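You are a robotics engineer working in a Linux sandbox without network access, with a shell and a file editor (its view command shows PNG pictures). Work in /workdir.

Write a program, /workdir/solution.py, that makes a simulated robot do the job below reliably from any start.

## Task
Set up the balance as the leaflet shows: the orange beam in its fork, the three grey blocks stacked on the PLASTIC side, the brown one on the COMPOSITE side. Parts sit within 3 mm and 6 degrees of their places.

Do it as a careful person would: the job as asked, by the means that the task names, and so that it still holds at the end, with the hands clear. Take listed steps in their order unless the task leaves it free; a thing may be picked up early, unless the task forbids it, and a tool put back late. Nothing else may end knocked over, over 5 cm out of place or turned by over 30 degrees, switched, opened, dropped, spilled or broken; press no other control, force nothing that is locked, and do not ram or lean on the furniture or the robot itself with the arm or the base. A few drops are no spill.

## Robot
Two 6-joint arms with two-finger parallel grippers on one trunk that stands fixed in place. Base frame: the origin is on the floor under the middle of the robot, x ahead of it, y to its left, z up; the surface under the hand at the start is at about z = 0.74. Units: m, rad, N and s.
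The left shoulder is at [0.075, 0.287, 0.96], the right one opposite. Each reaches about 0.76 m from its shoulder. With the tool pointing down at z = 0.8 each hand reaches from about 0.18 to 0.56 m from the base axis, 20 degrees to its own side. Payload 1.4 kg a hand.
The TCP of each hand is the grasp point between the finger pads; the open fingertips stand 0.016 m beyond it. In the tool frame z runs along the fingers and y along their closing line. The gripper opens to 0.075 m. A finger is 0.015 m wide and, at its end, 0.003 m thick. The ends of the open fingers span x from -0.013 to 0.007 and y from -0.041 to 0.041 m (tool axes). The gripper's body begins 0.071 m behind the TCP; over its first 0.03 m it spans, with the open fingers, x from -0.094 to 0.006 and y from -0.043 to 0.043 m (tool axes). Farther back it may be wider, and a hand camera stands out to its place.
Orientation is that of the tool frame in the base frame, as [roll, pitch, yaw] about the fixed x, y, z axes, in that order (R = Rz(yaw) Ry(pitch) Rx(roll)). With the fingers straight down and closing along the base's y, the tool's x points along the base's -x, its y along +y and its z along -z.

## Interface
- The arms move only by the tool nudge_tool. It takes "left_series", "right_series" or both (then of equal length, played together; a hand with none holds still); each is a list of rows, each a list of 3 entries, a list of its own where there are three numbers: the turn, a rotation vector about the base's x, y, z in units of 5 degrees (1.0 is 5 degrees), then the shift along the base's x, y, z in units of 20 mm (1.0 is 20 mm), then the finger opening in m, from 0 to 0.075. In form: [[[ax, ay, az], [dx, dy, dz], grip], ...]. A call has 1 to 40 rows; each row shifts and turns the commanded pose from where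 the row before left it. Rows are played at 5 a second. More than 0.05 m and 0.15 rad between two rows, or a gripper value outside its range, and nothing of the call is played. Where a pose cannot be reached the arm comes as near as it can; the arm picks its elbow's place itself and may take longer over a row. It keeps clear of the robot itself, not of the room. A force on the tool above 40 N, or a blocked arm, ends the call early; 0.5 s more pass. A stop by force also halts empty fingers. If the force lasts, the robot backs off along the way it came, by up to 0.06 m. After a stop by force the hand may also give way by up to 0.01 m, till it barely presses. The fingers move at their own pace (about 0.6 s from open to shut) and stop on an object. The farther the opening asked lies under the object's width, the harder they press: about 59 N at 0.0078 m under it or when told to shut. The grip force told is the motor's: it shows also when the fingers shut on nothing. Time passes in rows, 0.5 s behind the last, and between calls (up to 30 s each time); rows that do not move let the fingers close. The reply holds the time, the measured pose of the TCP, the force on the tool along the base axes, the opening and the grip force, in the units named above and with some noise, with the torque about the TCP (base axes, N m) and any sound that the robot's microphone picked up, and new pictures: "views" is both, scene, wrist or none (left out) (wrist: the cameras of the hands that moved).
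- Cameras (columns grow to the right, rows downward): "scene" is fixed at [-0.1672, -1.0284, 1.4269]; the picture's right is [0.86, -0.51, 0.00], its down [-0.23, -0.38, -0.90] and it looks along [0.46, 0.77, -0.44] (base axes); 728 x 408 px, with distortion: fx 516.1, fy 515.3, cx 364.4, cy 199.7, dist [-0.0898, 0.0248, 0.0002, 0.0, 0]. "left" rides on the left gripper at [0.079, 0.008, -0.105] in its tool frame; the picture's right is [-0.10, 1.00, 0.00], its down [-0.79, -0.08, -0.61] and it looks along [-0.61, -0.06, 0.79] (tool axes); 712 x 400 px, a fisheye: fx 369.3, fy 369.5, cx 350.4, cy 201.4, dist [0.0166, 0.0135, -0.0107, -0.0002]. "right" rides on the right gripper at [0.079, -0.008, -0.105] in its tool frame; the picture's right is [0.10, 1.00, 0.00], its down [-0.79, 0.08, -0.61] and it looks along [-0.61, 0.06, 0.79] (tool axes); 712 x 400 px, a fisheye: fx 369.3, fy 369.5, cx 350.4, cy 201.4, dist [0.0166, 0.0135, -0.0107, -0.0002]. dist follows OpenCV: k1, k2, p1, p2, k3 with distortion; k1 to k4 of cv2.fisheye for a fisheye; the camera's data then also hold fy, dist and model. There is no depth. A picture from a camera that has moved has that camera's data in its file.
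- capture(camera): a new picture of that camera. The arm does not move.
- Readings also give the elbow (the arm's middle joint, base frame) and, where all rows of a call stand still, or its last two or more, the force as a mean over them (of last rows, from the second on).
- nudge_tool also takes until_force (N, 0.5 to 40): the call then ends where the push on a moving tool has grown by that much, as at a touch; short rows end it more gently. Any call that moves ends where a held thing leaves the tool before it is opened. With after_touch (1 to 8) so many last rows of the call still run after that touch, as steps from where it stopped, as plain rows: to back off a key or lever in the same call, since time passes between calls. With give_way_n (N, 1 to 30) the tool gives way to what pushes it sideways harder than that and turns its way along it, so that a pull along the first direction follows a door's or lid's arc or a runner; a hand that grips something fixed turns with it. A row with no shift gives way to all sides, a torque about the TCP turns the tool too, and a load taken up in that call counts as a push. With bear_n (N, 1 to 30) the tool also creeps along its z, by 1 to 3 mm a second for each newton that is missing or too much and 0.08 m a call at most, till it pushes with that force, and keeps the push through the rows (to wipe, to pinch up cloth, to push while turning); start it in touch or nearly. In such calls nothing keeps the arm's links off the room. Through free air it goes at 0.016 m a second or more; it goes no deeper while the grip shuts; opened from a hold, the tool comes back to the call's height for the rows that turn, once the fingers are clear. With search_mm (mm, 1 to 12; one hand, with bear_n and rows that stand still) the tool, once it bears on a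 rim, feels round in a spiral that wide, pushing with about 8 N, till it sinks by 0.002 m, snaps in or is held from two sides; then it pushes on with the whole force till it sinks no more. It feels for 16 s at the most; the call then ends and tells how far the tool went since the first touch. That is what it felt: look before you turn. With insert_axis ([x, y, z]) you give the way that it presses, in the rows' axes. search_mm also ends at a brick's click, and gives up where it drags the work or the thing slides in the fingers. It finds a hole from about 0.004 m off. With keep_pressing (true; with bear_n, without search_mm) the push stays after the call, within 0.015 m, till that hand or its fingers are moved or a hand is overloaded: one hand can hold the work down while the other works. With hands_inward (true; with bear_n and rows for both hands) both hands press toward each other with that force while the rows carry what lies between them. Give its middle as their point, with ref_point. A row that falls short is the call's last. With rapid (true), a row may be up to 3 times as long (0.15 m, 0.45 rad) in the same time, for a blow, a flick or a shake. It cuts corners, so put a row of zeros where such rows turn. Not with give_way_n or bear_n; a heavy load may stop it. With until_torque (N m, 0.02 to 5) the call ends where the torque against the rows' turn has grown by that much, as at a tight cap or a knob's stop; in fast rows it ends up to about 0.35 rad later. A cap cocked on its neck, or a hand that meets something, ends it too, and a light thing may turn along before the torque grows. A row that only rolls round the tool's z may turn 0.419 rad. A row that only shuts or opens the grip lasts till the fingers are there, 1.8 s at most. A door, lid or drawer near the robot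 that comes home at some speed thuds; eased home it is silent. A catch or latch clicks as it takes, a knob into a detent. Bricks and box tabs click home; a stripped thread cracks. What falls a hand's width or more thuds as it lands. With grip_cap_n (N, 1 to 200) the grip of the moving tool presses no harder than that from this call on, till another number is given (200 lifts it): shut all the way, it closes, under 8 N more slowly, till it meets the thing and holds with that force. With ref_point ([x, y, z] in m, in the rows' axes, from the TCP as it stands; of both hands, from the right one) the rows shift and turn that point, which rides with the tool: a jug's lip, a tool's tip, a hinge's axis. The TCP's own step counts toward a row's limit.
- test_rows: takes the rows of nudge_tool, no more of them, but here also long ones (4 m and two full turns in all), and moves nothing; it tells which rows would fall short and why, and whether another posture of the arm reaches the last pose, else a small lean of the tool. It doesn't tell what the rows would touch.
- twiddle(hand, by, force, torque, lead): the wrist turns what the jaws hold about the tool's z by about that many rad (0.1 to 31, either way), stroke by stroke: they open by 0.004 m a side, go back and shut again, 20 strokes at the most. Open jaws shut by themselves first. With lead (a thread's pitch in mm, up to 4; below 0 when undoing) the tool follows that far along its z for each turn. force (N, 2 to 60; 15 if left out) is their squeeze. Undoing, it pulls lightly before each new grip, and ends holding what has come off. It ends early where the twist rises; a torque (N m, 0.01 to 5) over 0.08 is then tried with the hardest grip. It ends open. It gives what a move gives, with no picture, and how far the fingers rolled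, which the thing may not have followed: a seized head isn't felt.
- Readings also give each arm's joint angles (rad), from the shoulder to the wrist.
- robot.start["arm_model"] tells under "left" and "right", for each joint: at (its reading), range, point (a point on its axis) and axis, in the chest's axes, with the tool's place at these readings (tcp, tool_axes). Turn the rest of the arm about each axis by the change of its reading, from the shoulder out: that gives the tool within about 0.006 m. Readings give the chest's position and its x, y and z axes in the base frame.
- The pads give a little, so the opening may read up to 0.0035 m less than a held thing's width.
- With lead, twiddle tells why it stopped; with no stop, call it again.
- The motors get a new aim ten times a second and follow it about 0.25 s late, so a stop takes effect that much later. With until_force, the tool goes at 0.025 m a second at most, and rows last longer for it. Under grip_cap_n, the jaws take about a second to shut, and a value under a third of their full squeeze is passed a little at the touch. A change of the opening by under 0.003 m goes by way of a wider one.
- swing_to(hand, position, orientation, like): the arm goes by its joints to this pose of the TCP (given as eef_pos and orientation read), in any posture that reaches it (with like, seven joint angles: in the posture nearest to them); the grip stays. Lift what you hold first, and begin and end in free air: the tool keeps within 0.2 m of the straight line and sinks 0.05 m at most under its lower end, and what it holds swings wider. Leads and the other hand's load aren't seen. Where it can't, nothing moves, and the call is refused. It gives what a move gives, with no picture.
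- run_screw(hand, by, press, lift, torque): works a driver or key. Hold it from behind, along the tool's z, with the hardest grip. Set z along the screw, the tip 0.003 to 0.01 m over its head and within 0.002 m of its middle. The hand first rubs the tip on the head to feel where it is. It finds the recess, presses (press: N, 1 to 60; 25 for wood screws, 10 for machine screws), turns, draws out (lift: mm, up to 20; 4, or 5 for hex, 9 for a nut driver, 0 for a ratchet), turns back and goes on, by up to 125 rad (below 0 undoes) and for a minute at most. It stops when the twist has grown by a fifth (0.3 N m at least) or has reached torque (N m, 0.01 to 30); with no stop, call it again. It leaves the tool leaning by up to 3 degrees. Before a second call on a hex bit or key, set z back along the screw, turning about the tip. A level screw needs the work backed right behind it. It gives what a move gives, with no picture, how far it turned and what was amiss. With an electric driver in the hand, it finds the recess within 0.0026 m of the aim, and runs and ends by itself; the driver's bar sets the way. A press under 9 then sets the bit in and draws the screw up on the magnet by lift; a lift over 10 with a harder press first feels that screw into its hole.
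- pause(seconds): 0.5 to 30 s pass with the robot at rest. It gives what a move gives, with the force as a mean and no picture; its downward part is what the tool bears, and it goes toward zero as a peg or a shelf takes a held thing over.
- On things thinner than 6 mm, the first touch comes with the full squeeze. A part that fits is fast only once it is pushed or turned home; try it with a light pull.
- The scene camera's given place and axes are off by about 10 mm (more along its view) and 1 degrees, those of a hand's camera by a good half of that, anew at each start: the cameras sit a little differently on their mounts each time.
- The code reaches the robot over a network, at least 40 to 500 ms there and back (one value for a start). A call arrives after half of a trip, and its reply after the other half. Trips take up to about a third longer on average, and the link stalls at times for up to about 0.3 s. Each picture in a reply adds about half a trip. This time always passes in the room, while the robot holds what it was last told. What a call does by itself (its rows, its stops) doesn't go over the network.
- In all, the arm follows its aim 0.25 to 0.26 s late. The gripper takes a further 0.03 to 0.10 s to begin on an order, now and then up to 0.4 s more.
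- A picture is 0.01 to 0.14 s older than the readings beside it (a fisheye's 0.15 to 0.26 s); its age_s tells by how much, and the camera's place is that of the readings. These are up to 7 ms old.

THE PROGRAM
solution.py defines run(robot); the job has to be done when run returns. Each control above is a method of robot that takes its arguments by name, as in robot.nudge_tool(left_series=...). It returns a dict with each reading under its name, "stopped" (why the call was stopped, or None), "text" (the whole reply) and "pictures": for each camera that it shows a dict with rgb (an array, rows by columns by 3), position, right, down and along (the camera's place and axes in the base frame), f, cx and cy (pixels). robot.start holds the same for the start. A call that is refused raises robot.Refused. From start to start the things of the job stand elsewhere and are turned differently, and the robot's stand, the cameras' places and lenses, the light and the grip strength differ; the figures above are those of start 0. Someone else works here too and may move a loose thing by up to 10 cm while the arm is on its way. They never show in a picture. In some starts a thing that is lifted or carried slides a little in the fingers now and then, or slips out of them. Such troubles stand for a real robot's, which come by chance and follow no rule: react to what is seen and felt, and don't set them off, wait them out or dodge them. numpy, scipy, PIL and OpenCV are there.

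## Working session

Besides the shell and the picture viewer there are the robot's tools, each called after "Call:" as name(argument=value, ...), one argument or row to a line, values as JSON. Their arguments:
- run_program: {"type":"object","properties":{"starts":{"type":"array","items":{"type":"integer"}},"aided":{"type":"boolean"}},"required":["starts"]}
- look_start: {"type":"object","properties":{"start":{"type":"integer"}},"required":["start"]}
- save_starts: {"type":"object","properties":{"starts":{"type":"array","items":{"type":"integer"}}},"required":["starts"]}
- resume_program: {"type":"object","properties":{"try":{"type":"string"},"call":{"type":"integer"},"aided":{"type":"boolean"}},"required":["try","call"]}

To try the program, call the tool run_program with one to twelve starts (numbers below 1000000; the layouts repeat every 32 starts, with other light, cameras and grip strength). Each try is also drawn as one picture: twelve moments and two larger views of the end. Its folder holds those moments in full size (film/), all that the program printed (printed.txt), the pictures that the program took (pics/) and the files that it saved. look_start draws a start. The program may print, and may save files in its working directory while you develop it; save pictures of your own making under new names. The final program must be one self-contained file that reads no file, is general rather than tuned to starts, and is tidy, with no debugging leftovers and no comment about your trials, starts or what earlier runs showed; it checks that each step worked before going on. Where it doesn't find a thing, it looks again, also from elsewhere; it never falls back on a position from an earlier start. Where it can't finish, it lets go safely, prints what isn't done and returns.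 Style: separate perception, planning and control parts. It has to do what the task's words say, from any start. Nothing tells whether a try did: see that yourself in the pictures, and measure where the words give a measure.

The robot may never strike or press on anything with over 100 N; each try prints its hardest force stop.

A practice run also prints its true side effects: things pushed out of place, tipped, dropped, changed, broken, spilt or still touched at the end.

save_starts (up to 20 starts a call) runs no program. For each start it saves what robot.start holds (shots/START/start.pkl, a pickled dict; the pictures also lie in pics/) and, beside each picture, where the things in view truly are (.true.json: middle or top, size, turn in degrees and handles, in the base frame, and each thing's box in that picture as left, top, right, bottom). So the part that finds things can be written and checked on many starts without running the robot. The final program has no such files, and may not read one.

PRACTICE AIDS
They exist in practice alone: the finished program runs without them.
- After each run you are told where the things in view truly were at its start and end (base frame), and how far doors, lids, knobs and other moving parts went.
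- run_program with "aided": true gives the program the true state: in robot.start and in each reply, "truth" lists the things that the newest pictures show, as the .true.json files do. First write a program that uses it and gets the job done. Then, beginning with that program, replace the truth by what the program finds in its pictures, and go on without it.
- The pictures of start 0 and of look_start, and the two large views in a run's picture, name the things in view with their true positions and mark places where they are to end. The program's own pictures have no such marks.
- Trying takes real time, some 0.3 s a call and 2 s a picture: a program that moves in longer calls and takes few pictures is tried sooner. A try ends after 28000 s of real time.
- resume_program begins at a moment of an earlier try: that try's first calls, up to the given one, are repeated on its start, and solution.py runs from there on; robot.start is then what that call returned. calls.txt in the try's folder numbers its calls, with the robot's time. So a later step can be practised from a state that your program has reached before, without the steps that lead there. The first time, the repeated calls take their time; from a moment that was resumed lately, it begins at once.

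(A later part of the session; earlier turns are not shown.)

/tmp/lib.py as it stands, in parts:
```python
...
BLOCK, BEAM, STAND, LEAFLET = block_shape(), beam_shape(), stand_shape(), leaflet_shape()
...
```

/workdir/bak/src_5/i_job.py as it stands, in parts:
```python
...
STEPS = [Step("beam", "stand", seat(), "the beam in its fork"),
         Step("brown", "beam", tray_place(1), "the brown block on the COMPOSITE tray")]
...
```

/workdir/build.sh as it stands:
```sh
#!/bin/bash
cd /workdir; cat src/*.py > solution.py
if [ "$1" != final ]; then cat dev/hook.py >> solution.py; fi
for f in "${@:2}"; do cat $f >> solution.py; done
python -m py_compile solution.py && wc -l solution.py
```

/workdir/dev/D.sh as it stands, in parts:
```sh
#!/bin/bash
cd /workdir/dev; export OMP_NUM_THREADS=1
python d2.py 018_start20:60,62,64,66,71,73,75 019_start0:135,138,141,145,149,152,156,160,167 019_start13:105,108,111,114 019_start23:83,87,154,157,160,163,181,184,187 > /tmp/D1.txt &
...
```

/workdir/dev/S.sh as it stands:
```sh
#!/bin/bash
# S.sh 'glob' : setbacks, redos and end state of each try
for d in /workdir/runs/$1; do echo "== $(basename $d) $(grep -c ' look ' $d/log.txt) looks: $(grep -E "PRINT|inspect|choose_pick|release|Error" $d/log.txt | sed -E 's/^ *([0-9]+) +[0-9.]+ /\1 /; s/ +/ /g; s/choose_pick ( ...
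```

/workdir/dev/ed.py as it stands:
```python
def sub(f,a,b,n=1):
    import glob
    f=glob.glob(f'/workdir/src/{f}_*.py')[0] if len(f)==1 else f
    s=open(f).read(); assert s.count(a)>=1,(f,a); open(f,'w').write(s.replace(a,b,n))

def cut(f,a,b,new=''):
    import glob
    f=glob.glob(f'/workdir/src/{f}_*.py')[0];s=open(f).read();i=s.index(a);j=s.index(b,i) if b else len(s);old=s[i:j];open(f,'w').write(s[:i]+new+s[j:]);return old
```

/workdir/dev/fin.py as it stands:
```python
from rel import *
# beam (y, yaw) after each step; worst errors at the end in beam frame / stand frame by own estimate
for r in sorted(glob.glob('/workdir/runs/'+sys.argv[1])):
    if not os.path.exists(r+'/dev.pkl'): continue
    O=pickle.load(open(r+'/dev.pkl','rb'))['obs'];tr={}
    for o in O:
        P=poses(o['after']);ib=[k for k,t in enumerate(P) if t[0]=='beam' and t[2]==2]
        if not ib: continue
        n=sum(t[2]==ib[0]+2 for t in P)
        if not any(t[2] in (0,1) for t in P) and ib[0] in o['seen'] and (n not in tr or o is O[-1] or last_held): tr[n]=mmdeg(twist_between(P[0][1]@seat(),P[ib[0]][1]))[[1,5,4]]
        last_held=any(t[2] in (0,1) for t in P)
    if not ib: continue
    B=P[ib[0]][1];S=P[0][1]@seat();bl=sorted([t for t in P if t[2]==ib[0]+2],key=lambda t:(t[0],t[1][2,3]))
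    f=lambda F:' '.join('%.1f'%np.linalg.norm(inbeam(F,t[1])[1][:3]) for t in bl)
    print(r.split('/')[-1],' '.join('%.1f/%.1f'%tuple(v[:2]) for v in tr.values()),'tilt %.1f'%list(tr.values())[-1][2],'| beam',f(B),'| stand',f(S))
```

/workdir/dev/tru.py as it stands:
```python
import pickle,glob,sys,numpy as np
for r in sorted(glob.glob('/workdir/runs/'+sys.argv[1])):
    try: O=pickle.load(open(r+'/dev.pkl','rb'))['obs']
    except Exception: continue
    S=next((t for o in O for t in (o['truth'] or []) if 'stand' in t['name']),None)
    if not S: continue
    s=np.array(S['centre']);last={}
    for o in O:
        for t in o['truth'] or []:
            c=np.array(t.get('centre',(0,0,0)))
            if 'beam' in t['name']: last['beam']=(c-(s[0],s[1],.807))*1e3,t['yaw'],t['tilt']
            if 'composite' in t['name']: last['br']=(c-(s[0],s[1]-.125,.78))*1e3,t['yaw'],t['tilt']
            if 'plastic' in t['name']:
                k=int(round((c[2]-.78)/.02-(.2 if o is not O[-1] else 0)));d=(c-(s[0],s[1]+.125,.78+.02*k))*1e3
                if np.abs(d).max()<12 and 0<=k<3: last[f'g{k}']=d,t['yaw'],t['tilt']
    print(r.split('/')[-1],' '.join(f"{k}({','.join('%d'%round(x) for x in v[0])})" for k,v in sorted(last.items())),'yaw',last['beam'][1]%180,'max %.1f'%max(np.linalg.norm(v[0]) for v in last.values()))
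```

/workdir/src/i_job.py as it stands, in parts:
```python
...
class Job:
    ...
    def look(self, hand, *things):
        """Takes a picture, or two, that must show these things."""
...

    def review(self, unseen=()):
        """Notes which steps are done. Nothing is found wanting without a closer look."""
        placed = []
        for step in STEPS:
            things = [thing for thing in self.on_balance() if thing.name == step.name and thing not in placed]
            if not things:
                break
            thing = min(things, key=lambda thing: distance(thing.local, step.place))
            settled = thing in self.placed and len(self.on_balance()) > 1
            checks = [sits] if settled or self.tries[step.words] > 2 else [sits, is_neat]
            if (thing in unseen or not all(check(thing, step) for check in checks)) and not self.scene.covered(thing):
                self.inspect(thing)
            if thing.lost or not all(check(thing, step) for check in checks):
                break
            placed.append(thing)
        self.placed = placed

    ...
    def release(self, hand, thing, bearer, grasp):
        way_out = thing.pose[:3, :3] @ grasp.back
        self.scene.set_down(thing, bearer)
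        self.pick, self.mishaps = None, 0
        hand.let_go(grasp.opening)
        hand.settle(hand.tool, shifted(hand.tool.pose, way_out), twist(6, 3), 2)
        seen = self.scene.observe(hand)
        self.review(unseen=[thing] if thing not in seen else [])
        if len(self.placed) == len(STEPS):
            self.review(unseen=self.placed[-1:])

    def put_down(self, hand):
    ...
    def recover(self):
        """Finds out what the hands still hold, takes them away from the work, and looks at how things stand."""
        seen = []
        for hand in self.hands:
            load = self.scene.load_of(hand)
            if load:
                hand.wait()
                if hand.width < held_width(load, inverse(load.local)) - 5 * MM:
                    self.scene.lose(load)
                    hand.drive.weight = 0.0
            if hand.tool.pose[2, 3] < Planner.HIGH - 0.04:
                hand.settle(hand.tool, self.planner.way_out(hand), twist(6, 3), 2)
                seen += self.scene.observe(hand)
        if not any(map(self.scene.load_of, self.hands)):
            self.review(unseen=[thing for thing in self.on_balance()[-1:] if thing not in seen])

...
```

```bash
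cd /workdir; python - <<'E'
import sys; sys.path.insert(0,'/workdir/dev')
from ed import *
sub('i','''        self.review(unseen=[thing] if thing not in seen else [])
        if len(self.placed) == len(STEPS):
            self.review(unseen=self.placed[-1:])
''','''        self.review(doubted=[thing] if thing not in seen or (bearer and thing.shape is BEAM) else [])
        if len(self.placed) == len(STEPS):
            self.review(doubted=self.placed[-1:])
''')
sub('i','unseen=()):','doubted=()):')
sub('i','if (thing in unseen or','if (thing in doubted or')
sub('i','self.review(unseen=[thing for','self.review(doubted=[thing for')
sub('i','Nothing is found wanting without a closer look.','What is doubted, or seems to be wanting, gets a closer look first.')
E
grep -n "unseen" src/i_job.py; awk 'length>120{print FILENAME":"FNR":"$0}' src/*.py; ./build.sh dev; cp -r src bak/src_12
```

```text
51:            unseen = [thing for thing in things if thing not in seen]
52:            if not unseen:
54:            if unseen[0].lost:
55:                raise Setback(f"the {unseen[0].name} is no longer where it was")
56:        raise Setback(f"the {hand.side} camera does not show the {unseen[0].name} where it should be")
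2010 solution.py
```

Call:
run_program(
  starts=[97,98,102,106,81,115,116,119,85,89,90,94],
  aided=true,
)

```text
start 97: the program ran to its end; ended at 507 s after 202 calls; force stops 0; side effects: none; picture: runs/024_start97/film.png
truly, at the start (base frame, m): orange beam middle [0.681, 0.388, 0.781], turned -50.0 degrees; plastic block middle [0.493, -0.167, 0.75], turned 158.0 degrees; plastic block middle [0.557, -0.442, 0.75], turned -75.0 degrees; plastic block middle [0.489, -0.059, 0.75], turned 70.0 degrees; composite block middle [0.497, -0.286, 0.75], turned -127.0 degrees; balance stand middle [0.627, 0.04, 0.796], turned -90.0 degrees; balance leaflet middle [0.736, -0.348, 0.873], turned -89.0 degrees
truly, at the end (base frame, m): orange beam middle [0.627, 0.04, 0.807], turned -90.0 degrees; plastic block middle [0.624, 0.165, 0.8], turned -91.0 degrees; plastic block middle [0.628, 0.164, 0.82], turned -90.0 degrees; plastic block middle [0.626, 0.165, 0.78], turned 90.0 degrees; composite block middle [0.626, -0.085, 0.78], turned -90.0 degrees; vice jaw middle [0.232, -0.73, 0.95], slid to -0.0 (shut 0.0, open 0.08); vice screw bar middle [0.158, -0.73, 0.926], turned to -0.0 degrees (shut 0.0, open 200.0)
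truly, parts that move: vice jaw slides from 0 (shut) to 80 (open) mm: -0 at the start, -0 to -0 on the way, -0 at the end; vice screw bar turns from 0 (shut) to 200 (open) degrees: -0 at the start, -0 to -0 on the way, -0 at the end
Setback: the beam is no longer where it was.
calls 202 time 506.5 placed 5

start 98: the program ran to its end; ended at 469 s after 212 calls; force stops 0; side effects: none; picture: runs/024_start98/film.png
truly, at the start (base frame, m): orange beam middle [0.641, 0.389, 0.781], turned 127.0 degrees; plastic block middle [0.439, -0.108, 0.75], turned 102.0 degrees; plastic block middle [0.495, -0.351, 0.75], turned 34.0 degrees; plastic block middle [0.44, 0.038, 0.75], turned -117.0 degrees; composite block middle [0.45, -0.211, 0.75], turned -88.0 degrees; balance stand middle [0.577, -0.01, 0.796], turned -90.0 degrees
truly, at the end (base frame, m): orange beam middle [0.577, -0.01, 0.807], turned 90.0 degrees; plastic block middle [0.577, 0.114, 0.8], turned 90.0 degrees; plastic block middle [0.575, 0.116, 0.82], turned -89.0 degrees; plastic block middle [0.576, 0.116, 0.78], turned -90.0 degrees; composite block middle [0.576, -0.134, 0.78], turned -90.0 degrees; vice jaw middle [0.182, -0.78, 0.95], slid to -0.0 (shut 0.0, open 0.08); balance leaflet middle [0.696, -0.395, 0.873], turned -90.0 degrees
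truly, parts that move: vice jaw slides from 0 (shut) to 80 (open) mm: -0 at the start, -0 to -0 on the way, -0 at the end
calls 212 time 469.4 placed 5

start 102: the program ran to its end; ended at 549 s after 255 calls; force stops 0; side effects: none; picture: runs/024_start102/film.png
truly, at the start (base frame, m): orange beam middle [0.605, 0.388, 0.781], turned 143.0 degrees; plastic block middle [0.497, -0.133, 0.75], turned 23.0 degrees; plastic block middle [0.539, -0.429, 0.75], turned 28.0 degrees; plastic block middle [0.478, 0.134, 0.75], turned 169.0 degrees; composite block middle [0.483, -0.011, 0.75], turned 157.0 degrees; vice jaw middle [0.232, -0.73, 0.95], slid to -0.0 (shut 0.0, open 0.08); vice screw bar middle [0.158, -0.73, 0.926], turned to -0.0 degrees (shut 0.0, open 200.0)
truly, at the end (base frame, m): orange beam middle [0.627, 0.04, 0.807], turned 90.0 degrees; plastic block middle [0.627, 0.165, 0.8], turned 90.0 degrees; plastic block middle [0.629, 0.164, 0.82], turned 90.0 degrees; plastic block middle [0.628, 0.164, 0.78], turned -90.0 degrees; composite block middle [0.626, -0.085, 0.78], turned 90.0 degrees; vice jaw middle [0.232, -0.73, 0.95], slid to -0.0 (shut 0.0, open 0.08); vice screw bar middle [0.158, -0.73, 0.926], turned to -0.0 degrees (shut 0.0, open 200.0)
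truly, parts that move: vice jaw slides from 0 (shut) to 80 (open) mm: -0 at the start, -0 to -0 on the way, -0 at the end; vice screw bar turns from 0 (shut) to 200 (open) degrees: -0 at the start, -0 to -0 on the way, -0 at the end
Setback: the left arm was stopped (stopped in row 6 (left hand): the arm was blocked; the commanded pose is now the measured one).
calls 255 time 549.2 placed 5

start 106: the program ran to its end; ended at 476 s after 213 calls; force stops 0; side effects: none; picture: runs/024_start106/film.png
truly, at the start (base frame, m): orange beam middle [0.543, 0.471, 0.781], turned -67.0 degrees; plastic block middle [0.501, -0.166, 0.75], turned 126.0 degrees; plastic block middle [0.53, -0.275, 0.75], turned -131.0 degrees; plastic block middle [0.492, 0.134, 0.75], turned 80.0 degrees; composite block middle [0.499, 0.012, 0.75], turned -64.0 degrees; vice jaw middle [0.232, -0.68, 0.95], slid to -0.0 (shut 0.0, open 0.08); vice screw bar middle [0.158, -0.68, 0.926], turned to -0.0 degrees (shut 0.0, open 200.0); balance stand middle [0.627, 0.09, 0.796], turned -90.0 degrees
truly, at the end (base frame, m): orange beam middle [0.627, 0.09, 0.807], turned -90.0 degrees; plastic block middle [0.627, 0.214, 0.8], turned 90.0 degrees; plastic block middle [0.627, 0.215, 0.82], turned -89.0 degrees; plastic block middle [0.627, 0.215, 0.78], turned 89.0 degrees; composite block middle [0.626, -0.035, 0.78], turned -90.0 degrees; vice jaw middle [0.232, -0.68, 0.95], slid to -0.0 (shut 0.0, open 0.08); vice screw bar middle [0.158, -0.68, 0.926], turned to -0.0 degrees (shut 0.0, open 200.0)
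truly, parts that move: vice jaw slides from 0 (shut) to 80 (open) mm: -0 at the start, -0 to -0 on the way, -0 at the end; vice screw bar turns from 0 (shut) to 200 (open) degrees: -0 at the start, -0 to -0 on the way, -0 at the end
calls 213 time 476.1 placed 5

start 81: the program ran to its end; ended at 582 s after 292 calls; force stops 0; side effects: none; picture: runs/024_start81/film.png
truly, at the start (base frame, m): orange beam middle [0.669, 0.408, 0.781], turned 139.0 degrees; plastic block middle [0.581, -0.42, 0.75], turned 37.0 degrees; plastic block middle [0.467, -0.429, 0.75], turned -141.0 degrees; plastic block middle [0.482, 0.068, 0.75], turned 31.0 degrees; composite block middle [0.552, -0.271, 0.75], turned 71.0 degrees; vice jaw middle [0.232, -0.68, 0.95], slid to -0.0 (shut 0.0, open 0.08); vice screw bar middle [0.158, -0.68, 0.926], turned to -0.0 degrees (shut 0.0, open 200.0); balance stand middle [0.627, 0.09, 0.796], turned -90.0 degrees
truly, at the end (base frame, m): orange beam middle [0.628, 0.09, 0.807], turned 90.0 degrees; plastic block middle [0.627, 0.215, 0.8], turned 90.0 degrees; plastic block middle [0.627, 0.215, 0.82], turned 90.0 degrees; plastic block middle [0.628, 0.214, 0.78], turned 90.0 degrees; composite block middle [0.627, -0.035, 0.78], turned 90.0 degrees; vice jaw middle [0.232, -0.68, 0.95], slid to -0.0 (shut 0.0, open 0.08); vice screw bar middle [0.158, -0.68, 0.926], turned to -0.0 degrees (shut 0.0, open 200.0)
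truly, parts that move: vice jaw slides from 0 (shut) to 80 (open) mm: -0 at the start, -0 to -0 on the way, -0 at the end; vice screw bar turns from 0 (shut) to 200 (open) degrees: -0 at the start, -0 to -0 on the way, -0 at the end
Setback: the left arm was stopped (stopped in row 14 (left hand): the held thing left the tool; the commanded pose is now the measured one).
Setback: the right arm was stopped (stopped in row 15 (right hand): the held thing left the tool; the commanded pose is now the measured one).
calls 292 time 581.9 placed 5

start 115: the program ran to its end; ended at 428 s after 201 calls; force stops 0; side effects: none; picture: runs/024_start115/film.png
truly, at the start (base frame, m): orange beam middle [0.61, 0.408, 0.781], turned 143.0 degrees; plastic block middle [0.49, -0.103, 0.75], turned 46.0 degrees; plastic block middle [0.549, -0.368, 0.75], turned 141.0 degrees; plastic block middle [0.511, 0.016, 0.75], turned -32.0 degrees; composite block middle [0.5, -0.246, 0.75], turned 57.0 degrees; balance stand middle [0.627, 0.04, 0.796], turned -90.0 degrees
truly, at the end (base frame, m): orange beam middle [0.627, 0.04, 0.807], turned 90.0 degrees; plastic block middle [0.626, 0.166, 0.8], turned 90.0 degrees; plastic block middle [0.626, 0.165, 0.82], turned 90.0 degrees; plastic block middle [0.626, 0.166, 0.78], turned 90.0 degrees; composite block middle [0.627, -0.085, 0.779], turned 90.0 degrees; vice jaw middle [0.232, -0.73, 0.95], slid to -0.0 (shut 0.0, open 0.08)
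truly, parts that move: vice jaw slides from 0 (shut) to 80 (open) mm: -0 at the start, -0 to -0 on the way, -0 at the end; vice screw bar turns from 0 (shut) to 200 (open) degrees: -0 at the start, -0 to -0 on the way, -0 at the end
Setback: the beam is no longer where it was.
calls 201 time 428.2 placed 5

start 116: the program ran to its end; ended at 720 s after 320 calls; force stops 0; side effects: none; picture: runs/024_start116/film.png
truly, at the start (base frame, m): orange beam middle [0.723, 0.278, 0.781], turned 89.0 degrees; plastic block middle [0.499, -0.352, 0.75], turned -81.0 degrees; plastic block middle [0.51, -0.549, 0.75], turned -96.0 degrees; plastic block middle [0.482, -0.107, 0.75], turned -131.0 degrees; composite block middle [0.555, -0.438, 0.75], turned 76.0 degrees; vice jaw middle [0.232, -0.83, 0.95], slid to -0.0 (shut 0.0, open 0.08); vice screw bar middle [0.157, -0.83, 0.926], turned to -0.0 degrees (shut 0.0, open 200.0); balance stand middle [0.627, -0.06, 0.796], turned -90.0 degrees
truly, at the end (base frame, m): orange beam middle [0.627, -0.06, 0.807], turned 90.0 degrees; plastic block middle [0.627, 0.064, 0.8], turned 90.0 degrees; plastic block middle [0.628, 0.066, 0.82], turned -90.0 degrees; plastic block middle [0.627, 0.066, 0.78], turned -90.0 degrees; composite block middle [0.627, -0.186, 0.78], turned 90.0 degrees
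truly, parts that move: vice jaw slides from 0 (shut) to 80 (open) mm: -0 at the start, -0 to -0 on the way, -0 at the end; vice screw bar turns from 0 (shut) to 200 (open) degrees: -0 at the start, -0 to -0 on the way, -0 at the end
Setback: the right arm was stopped (stopped in row 8 (right hand): the held thing left the tool; the commanded pose is now the measured one).
Setback: the left arm was stopped (stopped in row 19 (left hand): the held thing left the tool; the commanded pose is now the measured one).
calls 320 time 720.1 placed 5

start 119: the program ran to its end; ended at 624 s after 275 calls; force stops 0; side effects: none; picture: runs/024_start119/film.png
truly, at the start (base frame, m): orange beam middle [0.683, 0.532, 0.781], turned -68.0 degrees; plastic block middle [0.493, 0.032, 0.75], turned -119.0 degrees; plastic block middle [0.485, -0.34, 0.75], turned 29.0 degrees; plastic block middle [0.49, 0.209, 0.75], turned 144.0 degrees; composite block middle [0.554, -0.219, 0.75], turned 113.0 degrees; balance stand middle [0.627, 0.14, 0.796], turned -90.0 degrees
truly, at the end (base frame, m): orange beam middle [0.627, 0.14, 0.807], turned -90.0 degrees; plastic block middle [0.626, 0.265, 0.799], turned -90.0 degrees; plastic block middle [0.626, 0.266, 0.819], turned -90.0 degrees; plastic block middle [0.627, 0.265, 0.779], turned 90.0 degrees; composite block middle [0.626, 0.015, 0.781], turned 90.0 degrees; vice jaw middle [0.233, -0.63, 0.95], slid to -0.0 (shut 0.0, open 0.08); vice screw bar middle [0.158, -0.63, 0.926], turned to -0.0 degrees (shut 0.0, open 200.0)
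truly, parts that move: vice jaw slides from 0 (shut) to 80 (open) mm: -0 at the start, -0 to -0 on the way, -0 at the end; vice screw bar turns from 0 (shut) to 200 (open) degrees: -0 at the start, -0 to -0 on the way, -0 at the end
Setback: the grey is no longer where it was.
calls 275 time 623.9 placed 5

start 85: the program ran to its end; ended at 459 s after 216 calls; force stops 0; side effects: none; picture: runs/024_start85/film.png
truly, at the start (base frame, m): orange beam middle [0.609, 0.302, 0.781], turned 10.0 degrees; plastic block middle [0.436, -0.038, 0.75], turned -123.0 degrees; plastic block middle [0.451, -0.371, 0.75], turned 104.0 degrees; plastic block middle [0.437, 0.088, 0.75], turned 14.0 degrees; composite block middle [0.455, -0.197, 0.75], turned -115.0 degrees; balance stand middle [0.577, 0.04, 0.796], turned -90.0 degrees; balance leaflet middle [0.644, -0.349, 0.873], turned -89.0 degrees
truly, at the end (base frame, m): orange beam middle [0.577, 0.04, 0.807], turned -90.0 degrees; plastic block middle [0.576, 0.164, 0.8], turned -90.0 degrees; plastic block middle [0.576, 0.164, 0.82], turned 90.0 degrees; plastic block middle [0.577, 0.166, 0.78], turned 90.0 degrees; composite block middle [0.576, -0.084, 0.78], turned -90.0 degrees; vice jaw middle [0.182, -0.73, 0.95], slid to -0.0 (shut 0.0, open 0.08); balance leaflet middle [0.644, -0.349, 0.873], turned -89.0 degrees
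truly, parts that move: vice jaw slides from 0 (shut) to 80 (open) mm: -0 at the start, -0 to -0 on the way, -0 at the end; vice screw bar turns from 0 (shut) to 200 (open) degrees: -0 at the start, -0 to -0 on the way, -0 at the end
Setback: the beam is no longer where it was.
calls 216 time 459.1 placed 5

start 89: the program ran to its end; ended at 588 s after 275 calls; force stops 0; side effects: none; picture: runs/024_start89/film.png
truly, at the start (base frame, m): orange beam middle [0.7, 0.364, 0.781], turned -79.0 degrees; plastic block middle [0.579, -0.299, 0.75], turned 70.0 degrees; plastic block middle [0.537, -0.499, 0.75], turned -21.0 degrees; plastic block middle [0.495, 0.283, 0.75], turned 14.0 degrees; composite block middle [0.465, -0.095, 0.75], turned -119.0 degrees; vice jaw middle [0.232, -0.78, 0.95], slid to -0.0 (shut 0.0, open 0.08); vice screw bar middle [0.158, -0.78, 0.926], turned to -0.0 degrees (shut 0.0, open 200.0)
truly, at the end (base frame, m): orange beam middle [0.627, -0.01, 0.807], turned -90.0 degrees; plastic block middle [0.628, 0.115, 0.8], turned 90.0 degrees; plastic block middle [0.628, 0.115, 0.82], turned 90.0 degrees; plastic block middle [0.627, 0.115, 0.78], turned 89.0 degrees; composite block middle [0.626, -0.135, 0.78], turned -90.0 degrees; vice jaw middle [0.232, -0.78, 0.95], slid to -0.0 (shut 0.0, open 0.08)
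truly, parts that move: vice jaw slides from 0 (shut) to 80 (open) mm: -0 at the start, -0 to -0 on the way, -0 at the end; vice screw bar turns from 0 (shut) to 200 (open) degrees: -0 at the start, -0 to -0 on the way, -0 at the end
Setback: the right arm was stopped (stopped in row 17 (right hand): the held thing left the tool; the commanded pose is now the measured one).
calls 275 time 588.3 placed 5

start 90: the program ran to its end; ended at 496 s after 218 calls; force stops 0; side effects: none; picture: runs/024_start90/film.png
truly, at the start (base frame, m): orange beam middle [0.565, 0.295, 0.781], turned -37.0 degrees; plastic block middle [0.528, -0.262, 0.75], turned 97.0 degrees; plastic block middle [0.488, -0.452, 0.75], turned -141.0 degrees; plastic block middle [0.442, 0.075, 0.75], turned -42.0 degrees; composite block middle [0.417, -0.206, 0.75], turned -25.0 degrees; balance stand middle [0.577, -0.01, 0.796], turned -90.0 degrees; balance leaflet middle [0.696, -0.395, 0.873], turned -90.0 degrees
truly, at the end (base frame, m): orange beam middle [0.578, -0.01, 0.807], turned -90.0 degrees; plastic block middle [0.577, 0.114, 0.8], turned 90.0 degrees; plastic block middle [0.577, 0.115, 0.82], turned -90.0 degrees; plastic block middle [0.577, 0.115, 0.78], turned -90.0 degrees; composite block middle [0.577, -0.135, 0.78], turned -90.0 degrees; vice jaw middle [0.182, -0.78, 0.95], slid to -0.0 (shut 0.0, open 0.08); balance leaflet middle [0.696, -0.395, 0.873], turned -90.0 degrees
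truly, parts that move: vice jaw slides from 0 (shut) to 80 (open) mm: -0 at the start, -0 to -0 on the way, -0 at the end; vice screw bar turns from 0 (shut) to 200 (open) degrees: -0 at the start, -0 to -0 on the way, -0 at the end
Setback: the beam is no longer where it was.
calls 218 time 496.1 placed 5

start 94: the program ran to its end; ended at 560 s after 238 calls; force stops 0; side effects: none; picture: runs/024_start94/film.png
truly, at the start (base frame, m): orange beam middle [0.618, 0.323, 0.781], turned 171.0 degrees; plastic block middle [0.437, -0.185, 0.75], turned -49.0 degrees; plastic block middle [0.456, -0.454, 0.75], turned -15.0 degrees; plastic block middle [0.449, 0.021, 0.75], turned 49.0 degrees; composite block middle [0.469, -0.316, 0.75], turned -33.0 degrees; balance leaflet middle [0.677, -0.397, 0.873], turned -90.0 degrees; balance stand middle [0.577, -0.01, 0.796], turned -90.0 degrees
truly, at the end (base frame, m): orange beam middle [0.577, -0.01, 0.807], turned 90.0 degrees; plastic block middle [0.577, 0.115, 0.8], turned -90.0 degrees; plastic block middle [0.577, 0.115, 0.82], turned 90.0 degrees; plastic block middle [0.577, 0.114, 0.78], turned 90.0 degrees; composite block middle [0.575, -0.135, 0.78], turned -90.0 degrees; vice jaw middle [0.182, -0.78, 0.95], slid to -0.0 (shut 0.0, open 0.08); balance leaflet middle [0.677, -0.397, 0.873], turned -90.0 degrees; vice screw bar middle [0.108, -0.78, 0.926], turned to -0.0 degrees (shut 0.0, open 200.0)
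truly, parts that move: vice jaw slides from 0 (shut) to 80 (open) mm: -0 at the start, -0 to -0 on the way, -0 at the end; vice screw bar turns from 0 (shut) to 200 (open) degrees: -0 at the start, -0 to -0 on the way, -0 at the end
calls 238 time 559.9 placed 5
```

```bash
cd /workdir; export OMP_NUM_THREADS=1; dev/S.sh '024*'; cd dev; python fin.py '024*'; python tru.py '024*'
```

```text
== 024_start102 87 looks:  18l3be 50 ! left arm was stopped (stopped in row 6 (left hand): the arm was blocked; the commanded pose is now the measured one).+ 76?be 79r0br+ 110l0gr+ 146l0gr+ 173r0gr_ 197l0gr+ 251?gr
== 024_start106 82 looks:  18l3be+ 43?be 46r1br+ 76l0gr+ 104r0gr_ 124l0gr+ 156r0gr_ 180l0gr+ 209?gr
== 024_start115 73 looks:  18l3be 21 ! beam is no longer where it was. 23l3be+ 50?be 53r0br+ 79l0gr+ 117l0gr+ 148r0gr_ 169l0gr+ 197?gr
== 024_start116 110 looks:  18l5be+ 44?be 47l3be+ 80?be 83r0br 98 ! right SLIP 101?be 107r0br+ 131l0gr+ 172r0gr_ 194l0gr 207 ! left SLIP 218l0gr+ 254r0gr_ 278l1gr+ 316?gr
== 024_start119 105 looks:  18l8be+ 47?be 50l3be+ 78?be 81l3be+ 111?be 114r1br+ 144l0gr 150 ! grey is no longer where it was. 152l0gr+ 182l0gr+ 212r0gr_ 236l0gr+ 271?gr
== 024_start81 104 looks:  18l3be 30 ! left SLIP 34l3be+ 67?be 70r0br+ 101l0gr+ 133r0gr 151 ! right SLIP 154?be 157r0gr_ 181l0gr+ 216r0gr_ 238l0gr+ 288?gr
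== 024_start85 79 looks:  18l0be 24 ! beam is no longer where it was. 26l0be_ 46l3be+ 72?be 75r0br+ 102l0gr+ 131l0gr+ 156r0gr_ 176l0gr+ 212?gr
== 024_start89 102 looks:  18l6be+ 53?be 56l3be+ 83?be 86r0br 99 ! right SLIP 105r0br+ 134l1gr+ 164r0gr_ 184l0gr+ 212r2gr_ 235l1gr+ 271?gr
== 024_start90 83 looks:  18l3be 21 ! beam is no longer where it was. 23l3be+ 51?be 54r0br+ 83l0gr+ 108r0gr_ 128l0gr+ 153r0gr_ 177l0gr+ 214?gr
== 024_start94 91 looks:  18l3be+ 48?be 51r0br+ 83l0gr_ 103l0gr+ 132r0gr_ 152l0gr+ 177r0gr_ 201l0gr+ 234?gr
== 024_start97 75 looks:  18l3be 21 ! beam is no longer where it was. 26l3be+ 60?be 63r0br+ 91l0gr+ 123l1gr+ 151r0gr_ 171l0gr+ 198?gr
== 024_start98 74 looks:  18l3be+ 47?be 50r0br+ 77l0gr+ 108l0gr+ 135r0gr_ 157l0gr+ 208?gr
024_start102 0.4/-0.0 0.2/0.1 0.1/-0.4 -0.6/-0.3 -0.2/-0.3 tilt -0.1 | beam 1.2 1.0 1.6 0.5 | stand 2.0 0.4 1.1 0.4
024_start106 -0.4/-0.1 -0.5/0.3 -0.3/0.3 -0.4/0.2 -0.4/-0.0 tilt -0.2 | beam 1.1 0.9 1.0 0.2 | stand 1.5 1.3 0.7 0.8
024_start115 -0.2/-0.1 -0.3/0.2 -0.8/-0.1 0.2/-0.4 -0.6/-0.0 tilt 0.2 | beam 0.6 1.4 1.5 0.7 | stand 1.3 2.4 2.3 1.0
024_start116 0.1/-0.1 0.3/0.3 -0.0/0.1 1.6/-0.5 0.1/0.0 tilt 0.2 | beam 1.5 1.2 1.5 0.9 | stand 1.0 1.3 1.4 1.5
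024_start119 2.0/-1.2 0.3/0.3 0.1/-0.1 0.0/-0.1 -0.1/-0.0 tilt -0.1 | beam 1.3 1.0 1.1 0.9 | stand 1.5 0.9 1.3 1.1
024_start81 0.0/0.2 0.1/-0.0 -0.0/0.0 0.2/0.2 0.0/0.1 tilt -0.1 | beam 1.5 0.8 1.3 0.2 | stand 1.4 0.6 1.4 0.5
024_start85 -0.4/-0.0 -0.5/0.4 -0.4/-0.3 -0.6/-0.3 -0.6/-0.0 tilt 0.0 | beam 0.8 0.8 2.1 0.8 | stand 1.7 1.5 2.3 1.4
024_start89 -0.6/0.0 -0.0/-0.2 2.6/-1.5 -0.9/-0.5 -0.0/-0.6 tilt -0.2 | beam 1.2 1.2 1.1 0.6 | stand 2.5 0.4 0.6 1.3
024_start90 0.2/0.1 0.1/0.1 0.8/-0.7 0.5/-0.4 0.5/-0.2 tilt 0.2 | beam 1.1 1.3 1.4 0.7 | stand 1.0 0.4 0.7 0.8
024_start94 -0.3/-0.0 0.2/0.4 1.0/-0.7 -0.4/-0.2 -0.2/-0.3 tilt -0.2 | beam 1.5 1.4 1.8 0.8 | stand 2.5 1.1 1.4 0.6
024_start97 -0.5/0.1 -0.4/0.3 -0.6/-0.2 -0.3/-0.1 -0.7/-0.2 tilt -0.2 | beam 1.3 0.7 2.4 0.8 | stand 2.4 0.8 2.6 0.6
024_start98 -0.6/-0.1 -0.5/0.1 -0.8/-0.1 -0.7/-0.2 -1.0/0.1 tilt 0.1 | beam 1.4 1.2 2.7 2.0 | stand 2.2 2.4 1.9 3.3
024_start102 beam(0,0,0) br(-1,0,0) g0(1,-1,0) g1(0,0,0) g2(2,-1,0) yaw 90.0 max 2.2
024_start106 beam(0,0,0) br(-1,0,0) g0(0,0,0) g1(0,-1,0) g2(0,0,0) yaw 90.0 max 1.0
024_start115 beam(0,0,0) br(0,0,-1) g0(-1,1,0) g1(-1,1,0) g2(-1,0,0) yaw 90.0 max 1.4
024_start116 beam(0,0,0) br(0,-1,0) g0(0,1,0) g1(0,-1,0) g2(1,1,0) yaw 90.0 max 1.4
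024_start119 beam(0,0,0) br(-1,0,1) g0(0,0,-1) g1(-1,0,-1) g2(-1,1,-1) yaw 90.0 max 1.7
024_start81 beam(1,0,0) br(0,0,0) g0(1,-1,0) g1(0,0,0) g2(0,0,0) yaw 90.0 max 1.4
024_start85 beam(0,0,0) br(-1,1,0) g0(0,1,0) g1(-1,-1,0) g2(-1,-1,0) yaw 90.0 max 1.4
024_start89 beam(0,0,0) br(-1,0,0) g0(0,0,0) g1(1,0,0) g2(1,0,0) yaw 90.0 max 1.0
024_start90 beam(1,0,0) br(0,0,0) g0(0,0,0) g1(0,-1,0) g2(0,0,0) yaw 90.0 max 1.0
024_start94 beam(0,0,0) br(-2,0,0) g0(0,-1,0) g1(0,0,0) g2(0,0,0) yaw 90.0 max 2.0
024_start97 beam(0,0,0) br(-1,0,0) g0(-1,0,0) g1(-3,0,0) g2(1,-1,0) yaw 90.0 max 3.0
024_start98 beam(0,0,0) br(-1,1,0) g0(-1,1,0) g1(0,-1,0) g2(-2,1,0) yaw 90.0 max 2.2
```

```bash
cd /workdir; wc -l src/*; cat src/i_job.py
```

```text
   222 src/a_geometry.py
    67 src/b_shapes.py
   177 src/c_camera.py
   163 src/d_search.py
   123 src/e_arm.py
   270 src/f_scene.py
   373 src/g_plan.py
   168 src/h_hand.py
   358 src/i_job.py
  1921 total


# ======================================================================================================================
# Control: the job
# ======================================================================================================================

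ROUGHLY = twist(3, 2.5)


class Job:
    MOST_TURNS, MOST_MISHAPS, MOST_SWEEPS = 70, 10, 3

    def __init__(self, robot):
        self.robot = robot
        self.hands = [Hand(robot, "left"), Hand(robot, "right")]
        self.scene = Scene()
        self.planner = Planner(self.scene, self.hands)
        self.placed = []  # the things that were seen in their places, in the order of the steps
        self.tries = collections.Counter()  # how often a thing has been left on the balance for each step
        self.pick = None   # how the thing that is being fetched or carried is taken
        self.mishaps = 0   # the setbacks since a thing was last taken or let go
        self.sweeps = 0    # the searches in vain since then

    # Moving and looking

    def travel(self, hand, goal, opening=None, hover=None):
        """Brings the hand to the goal, or with `hover` to a pose at least so far over it; the other hand makes way."""
        for other in self.hands:
            if other is not hand:
                self.park(other)
        self.go(hand, goal, opening, hover)

    def go(self, hand, goal, opening=None, hover=None):
        route = self.planner.route(hand, goal, max(opening or 0.0, hand.width), hover or 0.0)
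        if route is None:
            raise Setback(f"there is no free way for the {hand.side} hand")
        route = route if hover is None else route[:2]
        if opening is not None:
            hand.follow(route[:1], 0.022)
            hand.grip, route = opening, route[1:]
        hand.follow(route, 0.014 if self.scene.load_of(hand) else 0.022)

    def park(self, hand):
        if distance(hand.tool.pose, hand.aloft()) > 0.05:
            self.go(hand, hand.aloft())

    def look(self, hand, *things):
        """Takes a picture, or two, that must show these things."""
        for _ in range(2):
            seen = self.scene.observe(hand)
            unseen = [thing for thing in things if thing not in seen]
            if not unseen:
                return
            if unseen[0].lost:
                raise Setback(f"the {unseen[0].name} is no longer where it was")
        raise Setback(f"the {hand.side} camera does not show the {unseen[0].name} where it should be")

    def align(self, hand, body, goal, tolerance, watched, tries=3):
        """Moves and looks till the picture shows the body at the goal, which is a function; says whether it does."""
        for leeway in 1 + 0.1 * np.arange(tries):
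            hand.settle(body, goal(), 0.8 * tolerance, 3)
            self.look(hand, *watched)
            if within(body, goal(), leeway * tolerance):
                return True
        return False

    def view(self, hand, point, swing, away=0.16):
        """Looks at the point from a vantage; returns what is seen, or None if the hand cannot get to one."""
        tool = self.planner.vantage(hand, point, swing, away)
        if tool is None or self.planner.route(hand, tool, hand.width) is None:
            return None
        self.travel(hand, tool, 3 * MM)
        return self.scene.observe(hand, surveying=True)

    # Finding the things and checking the work

    def begin(self):
        """Has both hands look over the table from high up, till each has seen the stand and the leaflet is found."""
        for hand in self.hands:
            hand.follow([arc(hand, hand.tool.pose, hand.aloft(), False)], 0.022)
            hand.find_mount()
        for x in (0.31, 0.36, 0.27):
            for hand in [hand for hand in self.hands if not (hand.calibration.begun and self.scene.one("leaflet"))]:
                hand.grip = 3 * MM
                for y in (0.39, 0.25, 0.1):
                    hand.move(hand.tool, [hand.aloft(x, y)], 0.022)
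                    self.scene.observe(hand, surveying=True)
                hand.move(hand.tool, [hand.aloft()], 0.022)

    def search(self):
        """Looks for the missing things all over the table, from another side each time."""
        swing = (0, 30, -30)[self.sweeps]
        self.sweeps += 1
        for point in self.planner.search_points():
            hands = sorted(self.hands, key=lambda hand: np.linalg.norm(point - hand.shoulder))
            any(self.view(hand, point, swing, away=0.2) is not None for hand in hands)
            if not self.scene.missing() or self.strays():
                self.sweeps = 0
                return

    def inspect(self, thing):
        """Takes a closer look at a thing on the balance; it is lost if no view shows it."""
        point = apply(thing.pose, CENTRES[thing.shape])[0]
        hands = sorted(self.hands, key=lambda hand: distance(hand.tool.pose, thing.pose))
        views = (self.view(hand, point, swing) for swing in (0, 30, -30) for hand in hands)
        if not any(thing in seen for seen in itertools.islice((seen for seen in views if seen is not None), 3)):
            self.scene.lose(thing)

    def review(self, doubted=()):
        """Notes which steps are done. What is doubted, or seems to be wanting, gets a closer look first."""
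        placed = []
        for step in STEPS:
            things = [thing for thing in self.on_balance() if thing.name == step.name and thing not in placed]
            if not things:
                break
            thing = min(things, key=lambda thing: distance(thing.local, step.place))
            settled = thing in self.placed and len(self.on_balance()) > 1
            checks = [sits] if settled or self.tries[step.words] > 2 else [sits, is_neat]
            if (thing in doubted or not all(check(thing, step) for check in checks)) and not self.scene.covered(thing):
                self.inspect(thing)
            if thing.lost or not all(check(thing, step) for check in checks):
                break
            placed.append(thing)
        self.placed = placed

    def on_balance(self):
        return [thing for thing in self.scene.present if self.scene.one("stand") in thing.lineage[1:]]

    def strays(self):
        """The things that lie askew, and the blocks on the balance that are not in their places; uppermost first."""
        things = [thing for thing in self.scene.present if is_askew(thing)]
        things += [thing for thing in self.on_balance() if thing.shape is BLOCK and thing not in self.placed]
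        return sorted(things, key=lambda thing: (
            thing.shape is BEAM, thing.name == "brown" and not is_askew(thing), -thing.pose[2, 3]))

    def spares(self, step):
        """The things that could be used for the step, the nearest first."""
        goal = self.scene.one(step.bearer).pose @ step.place
        return sorted(set(self.scene.named(step.name)) - set(self.placed), key=lambda thing: distance(thing.pose, goal))

    # Taking

    def fetch(self, step):
        """Takes a thing for the step, or first one that has strayed."""
        strays = self.strays()
        choices = [(strays, step)] if len(strays) == 1 and strays[0].name == step.name else []
        choices += [([stray], None) for stray in strays]
        if not any(self.planner.is_in_the_way(stray, step) for stray in strays):
            choices.append((self.spares(step), step))
        self.pick = next(filter(None, (self.planner.choose_pick(*choice) for choice in choices)), None)
        if self.pick is None:
            thing = (strays or self.spares(step))[0]
            self.inspect(thing)
            raise Setback(f"no hand can take the {thing.name}")
        hand, thing, grasp, turned = self.pick
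        planned_at = thing.pose

        def tool(backed):
            if not within(thing, planned_at, twist(12, 8)):
                raise Setback(f"the {thing.name} has been moved")
            return thing.pose @ turned @ shifted(grasp.tool, backed * grasp.back)

        self.travel(hand, tool(1), grasp.opening, hover=0.05)
        self.scene.observe(hand)
        if thing.lost:
            raise Setback(f"the {thing.name} is no longer where it was")
        self.align(hand, hand.tool, lambda: tool(1), ROUGHLY, [thing])
        self.align(hand, hand.tool, lambda: tool(0), twist(2, 2), [thing])
        self.take(hand, thing, grasp, turned)

    def take(self, hand, thing, grasp, turned):
        hand.shut()
        if not -4.5 * MM < hand.width - held_width(thing, grasp.tool) < 2 * MM:
            hand.let_go(grasp.opening)
            raise Setback(f"the fingers did not close on the {thing.name}")
        miss = twist_between(thing.pose @ turned @ grasp.tool, hand.tool.pose)
        thing.parent, thing.local = hand.tool, inverse(stepped(grasp.tool, miss * (1, 0, 1, 0, 1, 0)))
        hand.bear(thing)
        self.mishaps = self.sweeps = 0
        hand.settle(hand.tool, raised(hand.tool.pose, LIFT[thing.shape]), twist(5, 3), 3)
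        self.look(hand, thing)

    # Setting down

    def deliver(self, hand, step):
        """Brings the thing in the hand to the step's place if it can, or else to the table."""
        thing = self.scene.load_of(hand)
        grasp, place = self.pick.grasp._replace(tool=inverse(thing.local)), None
        if thing.name != step.name or any(self.planner.is_in_the_way(stray, step) for stray in self.strays()):
            step = None
        elif self.mishaps < 3:
            place = self.planner.final_place(hand, thing, grasp, step, Planner.WAY_ROOM)
        bearer = self.scene.one(step.bearer) if place is not None else None
        if bearer is None:
            places = (self.planner.waiting_place(hand, thing, grasp, onward) for onward in (step, None))
            place = next((place for place in places if place is not None), None)
            self.planner.note_failure(self.pick)
        if place is None:
            raise Setback(f"there is no place for the {thing.name}")

        def bring(height, tolerance, tries):
            return self.align(hand, thing, lambda: (bearer.pose if bearer else np.eye(4)) @ raised(place, height * MM),
                              tolerance, [thing, bearer] if bearer else [thing], tries)

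        goal = bearer.pose @ place if bearer else place
        self.travel(hand, raised(goal @ grasp.tool, LIFT[thing.shape]), hover=0.015)
        self.look(hand, thing)
        bring(LIFT[thing.shape] / MM, ROUGHLY, 3)
        if bearer is None:
            there = bring(2, twist((5, 5, 2), (1.5, 1.5, 3)), 4)
        elif thing.shape is BEAM:
            there = (bring(27, twist((2.5, 1.6, 3), 1.5), 4) and bring(9, twist((1.6, 1.4, 2.5), 1.2), 4)
                     and bring(1.5, twist((1.1, 0.6, 1.3), (1, 1.5, 0.5)), 7))
        elif goes_in_tray(step):
            there = self.put_in_tray(hand, thing, bearer, place)
        else:
            there = self.put_on_stack(hand, thing, bearer, place, step is STEPS[-1])
        if not there:
            raise Setback(f"the {thing.name} would not go to its place")
        if bearer:
            self.tries[step.words] += 1
        self.release(hand, thing, bearer, grasp)

    def put_in_tray(self, hand, block, beam, place):
        """Dips the block's far, outer corner into the tray, slides it home and levels it. The tray sinks with it."""
        over_rim = tipped(place, 2.3, TRAY_RIM - TRAY_FLOOR + 4)
        closely, nearly = twist((1.3, 1.3, 2), (1.2, 1.2, 0.8)), twist((1.2, 1.2, 1.6), 1.5)
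        if not self.align(hand, block, lambda: beam.pose @ over_rim, closely, [block, beam], 5):
            return False
        dipped, home = beam.pose @ tipped(place, 2.3, 1.5), tipped(place, 0.2, 0.8)
        hand.move(block, [dipped], 3 * MM)
        hand.settle(block, dipped, twist((2, 2, 1.5), 2), 1)
        hand.move(block, [beam.pose @ home, swung(beam, FULL_TILT) @ home], 3 * MM)
        self.look(hand, block, beam)
        if not within(block, swung(beam, FULL_TILT) @ home, nearly):
            self.align(hand, block, lambda: swung(beam, FULL_TILT) @ home, nearly, [block, beam], 2)
        goal = middle = swung(beam, FULL_TILT, centring=1) @ raised(place, 0.5 * MM)
        for _ in range(6):
            hand.move(block, [goal], 3 * MM)
            self.look(hand, block, beam)
            if not within(block, beam.pose @ place, twist((2.5, 2.5, 3.2), 2.3)):
                return False
            askew = yaw_of(beam.local)
            if abs(askew) < 0.4 * DEG and within(block, middle, twist((1.3, 1.3, 2.5), 2)):
                break
            against_wall = beam.local[1, 3] - np.sign(askew * place[0, 3]) * TRAY_PLAY * MM  # to push the beam straight
            goal = middle if abs(askew) < 0.4 * DEG else shifted(middle, against_wall * beam.parent.pose[:3, 1])
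        return True

    def put_on_stack(self, hand, block, beam, place, last):
        """Brings the block just over the one under it. The last one sinks with the stack till the beam is level."""
        stages = [(7, None, twist((1.5, 1.5, 2), 1.5)), (0.8, None, twist(0.9, 1.2))]
        if last:
            stages.append((0, 0, twist((0.9, 0.9, 0.8), 1.2)))
        return all(self.align(hand, block, lambda: swung(beam, tilt, centring=0.5) @ raised(place, height * MM),
                              tolerance, [block, beam], 6) for height, tilt, tolerance in stages)

    def release(self, hand, thing, bearer, grasp):
        way_out = thing.pose[:3, :3] @ grasp.back
        self.scene.set_down(thing, bearer)
        self.pick, self.mishaps = None, 0
        hand.let_go(grasp.opening)
        hand.settle(hand.tool, shifted(hand.tool.pose, way_out), twist(6, 3), 2)
        seen = self.scene.observe(hand)
        self.review(doubted=[thing] if thing not in seen or (bearer and thing.shape is BEAM) else [])
        if len(self.placed) == len(STEPS):
            self.review(doubted=self.placed[-1:])

    def put_down(self, hand):
        """Lets go of what the hand holds without the camera's help: over free table if it can, and as low as can be."""
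        thing = self.scene.load_of(hand)
        grasp = self.pick.grasp._replace(tool=inverse(thing.local))
        with contextlib.suppress(Setback):
            place = self.planner.waiting_place(hand, thing, grasp, None)
            if place is not None:
                self.travel(hand, raised(place @ grasp.tool, LIFT[thing.shape]))
        with contextlib.suppress(Setback):
            hand.settle(hand.tool, self.planner.lowest(hand), twist(3, 3), 2)
        hand.let_go(grasp.opening)
        self.scene.lose(thing)
        self.pick = None
        hand.settle(hand.tool, self.planner.way_out(hand), twist(6, 3), 2)

    # The whole

    def advance(self):
        """Does the next thing that there is to do; says whether there was any."""
        step = STEPS[len(self.placed)]
        wanted = set(self.scene.missing()) - {"leaflet"}
        if self.pick and self.scene.load_of(self.pick.hand):
            if self.mishaps < 6:
                self.deliver(self.pick.hand, step)
            else:
                self.put_down(self.pick.hand)
        elif self.strays() or (self.spares(step) and (self.sweeps or not wanted)):
            self.fetch(step)
        elif self.sweeps < self.MOST_SWEEPS:
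            self.search()
        else:
            print(f"The {step.name} is not to be found.")
            return False
        return True

    def recover(self):
        """Finds out what the hands still hold, takes them away from the work, and looks at how things stand."""
        seen = []
        for hand in self.hands:
            load = self.scene.load_of(hand)
            if load:
                hand.wait()
                if hand.width < held_width(load, inverse(load.local)) - 5 * MM:
                    self.scene.lose(load)
                    hand.drive.weight = 0.0
            if hand.tool.pose[2, 3] < Planner.HIGH - 0.04:
                hand.settle(hand.tool, self.planner.way_out(hand), twist(6, 3), 2)
                seen += self.scene.observe(hand)
        if not any(map(self.scene.load_of, self.hands)):
            self.review(doubted=[thing for thing in self.on_balance()[-1:] if thing not in seen])

    def work(self):
        shaken = False
        for _ in range(self.MOST_TURNS):
            try:
                if shaken:
                    shaken = False
                    self.recover()
                if len(self.placed) == len(STEPS) or self.mishaps > self.MOST_MISHAPS or not self.advance():
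                    return
            except Exception as setback:
                print(f"Setback: {setback}.")
                shaken, self.mishaps = True, self.mishaps + 1
                if self.pick:
                    self.planner.note_failure(self.pick)

    def wind_up(self):
        """Puts down what is still held and takes the hands away."""
        for hand, attempt in itertools.product(self.hands, range(3)):
            with contextlib.suppress(Setback):
                if self.scene.load_of(hand):
                    self.put_down(hand)
                elif attempt and hand.tool.pose[2, 3] < Planner.HIGH:
                    hand.settle(hand.tool, self.planner.way_out(hand), twist(6, 3), 2)
                self.park(hand)


def run(robot):
    job = Job(robot)
    try:
        job.begin()
    except Setback as setback:
        print(f"Setback: {setback}.")
    if job.scene.one("stand"):
        job.work()
        job.wind_up()
    else:
        print("The balance's stand is not to be found.")
    for step in STEPS[len(job.placed):]:
        print(f"Not done: {step.words}.")
```

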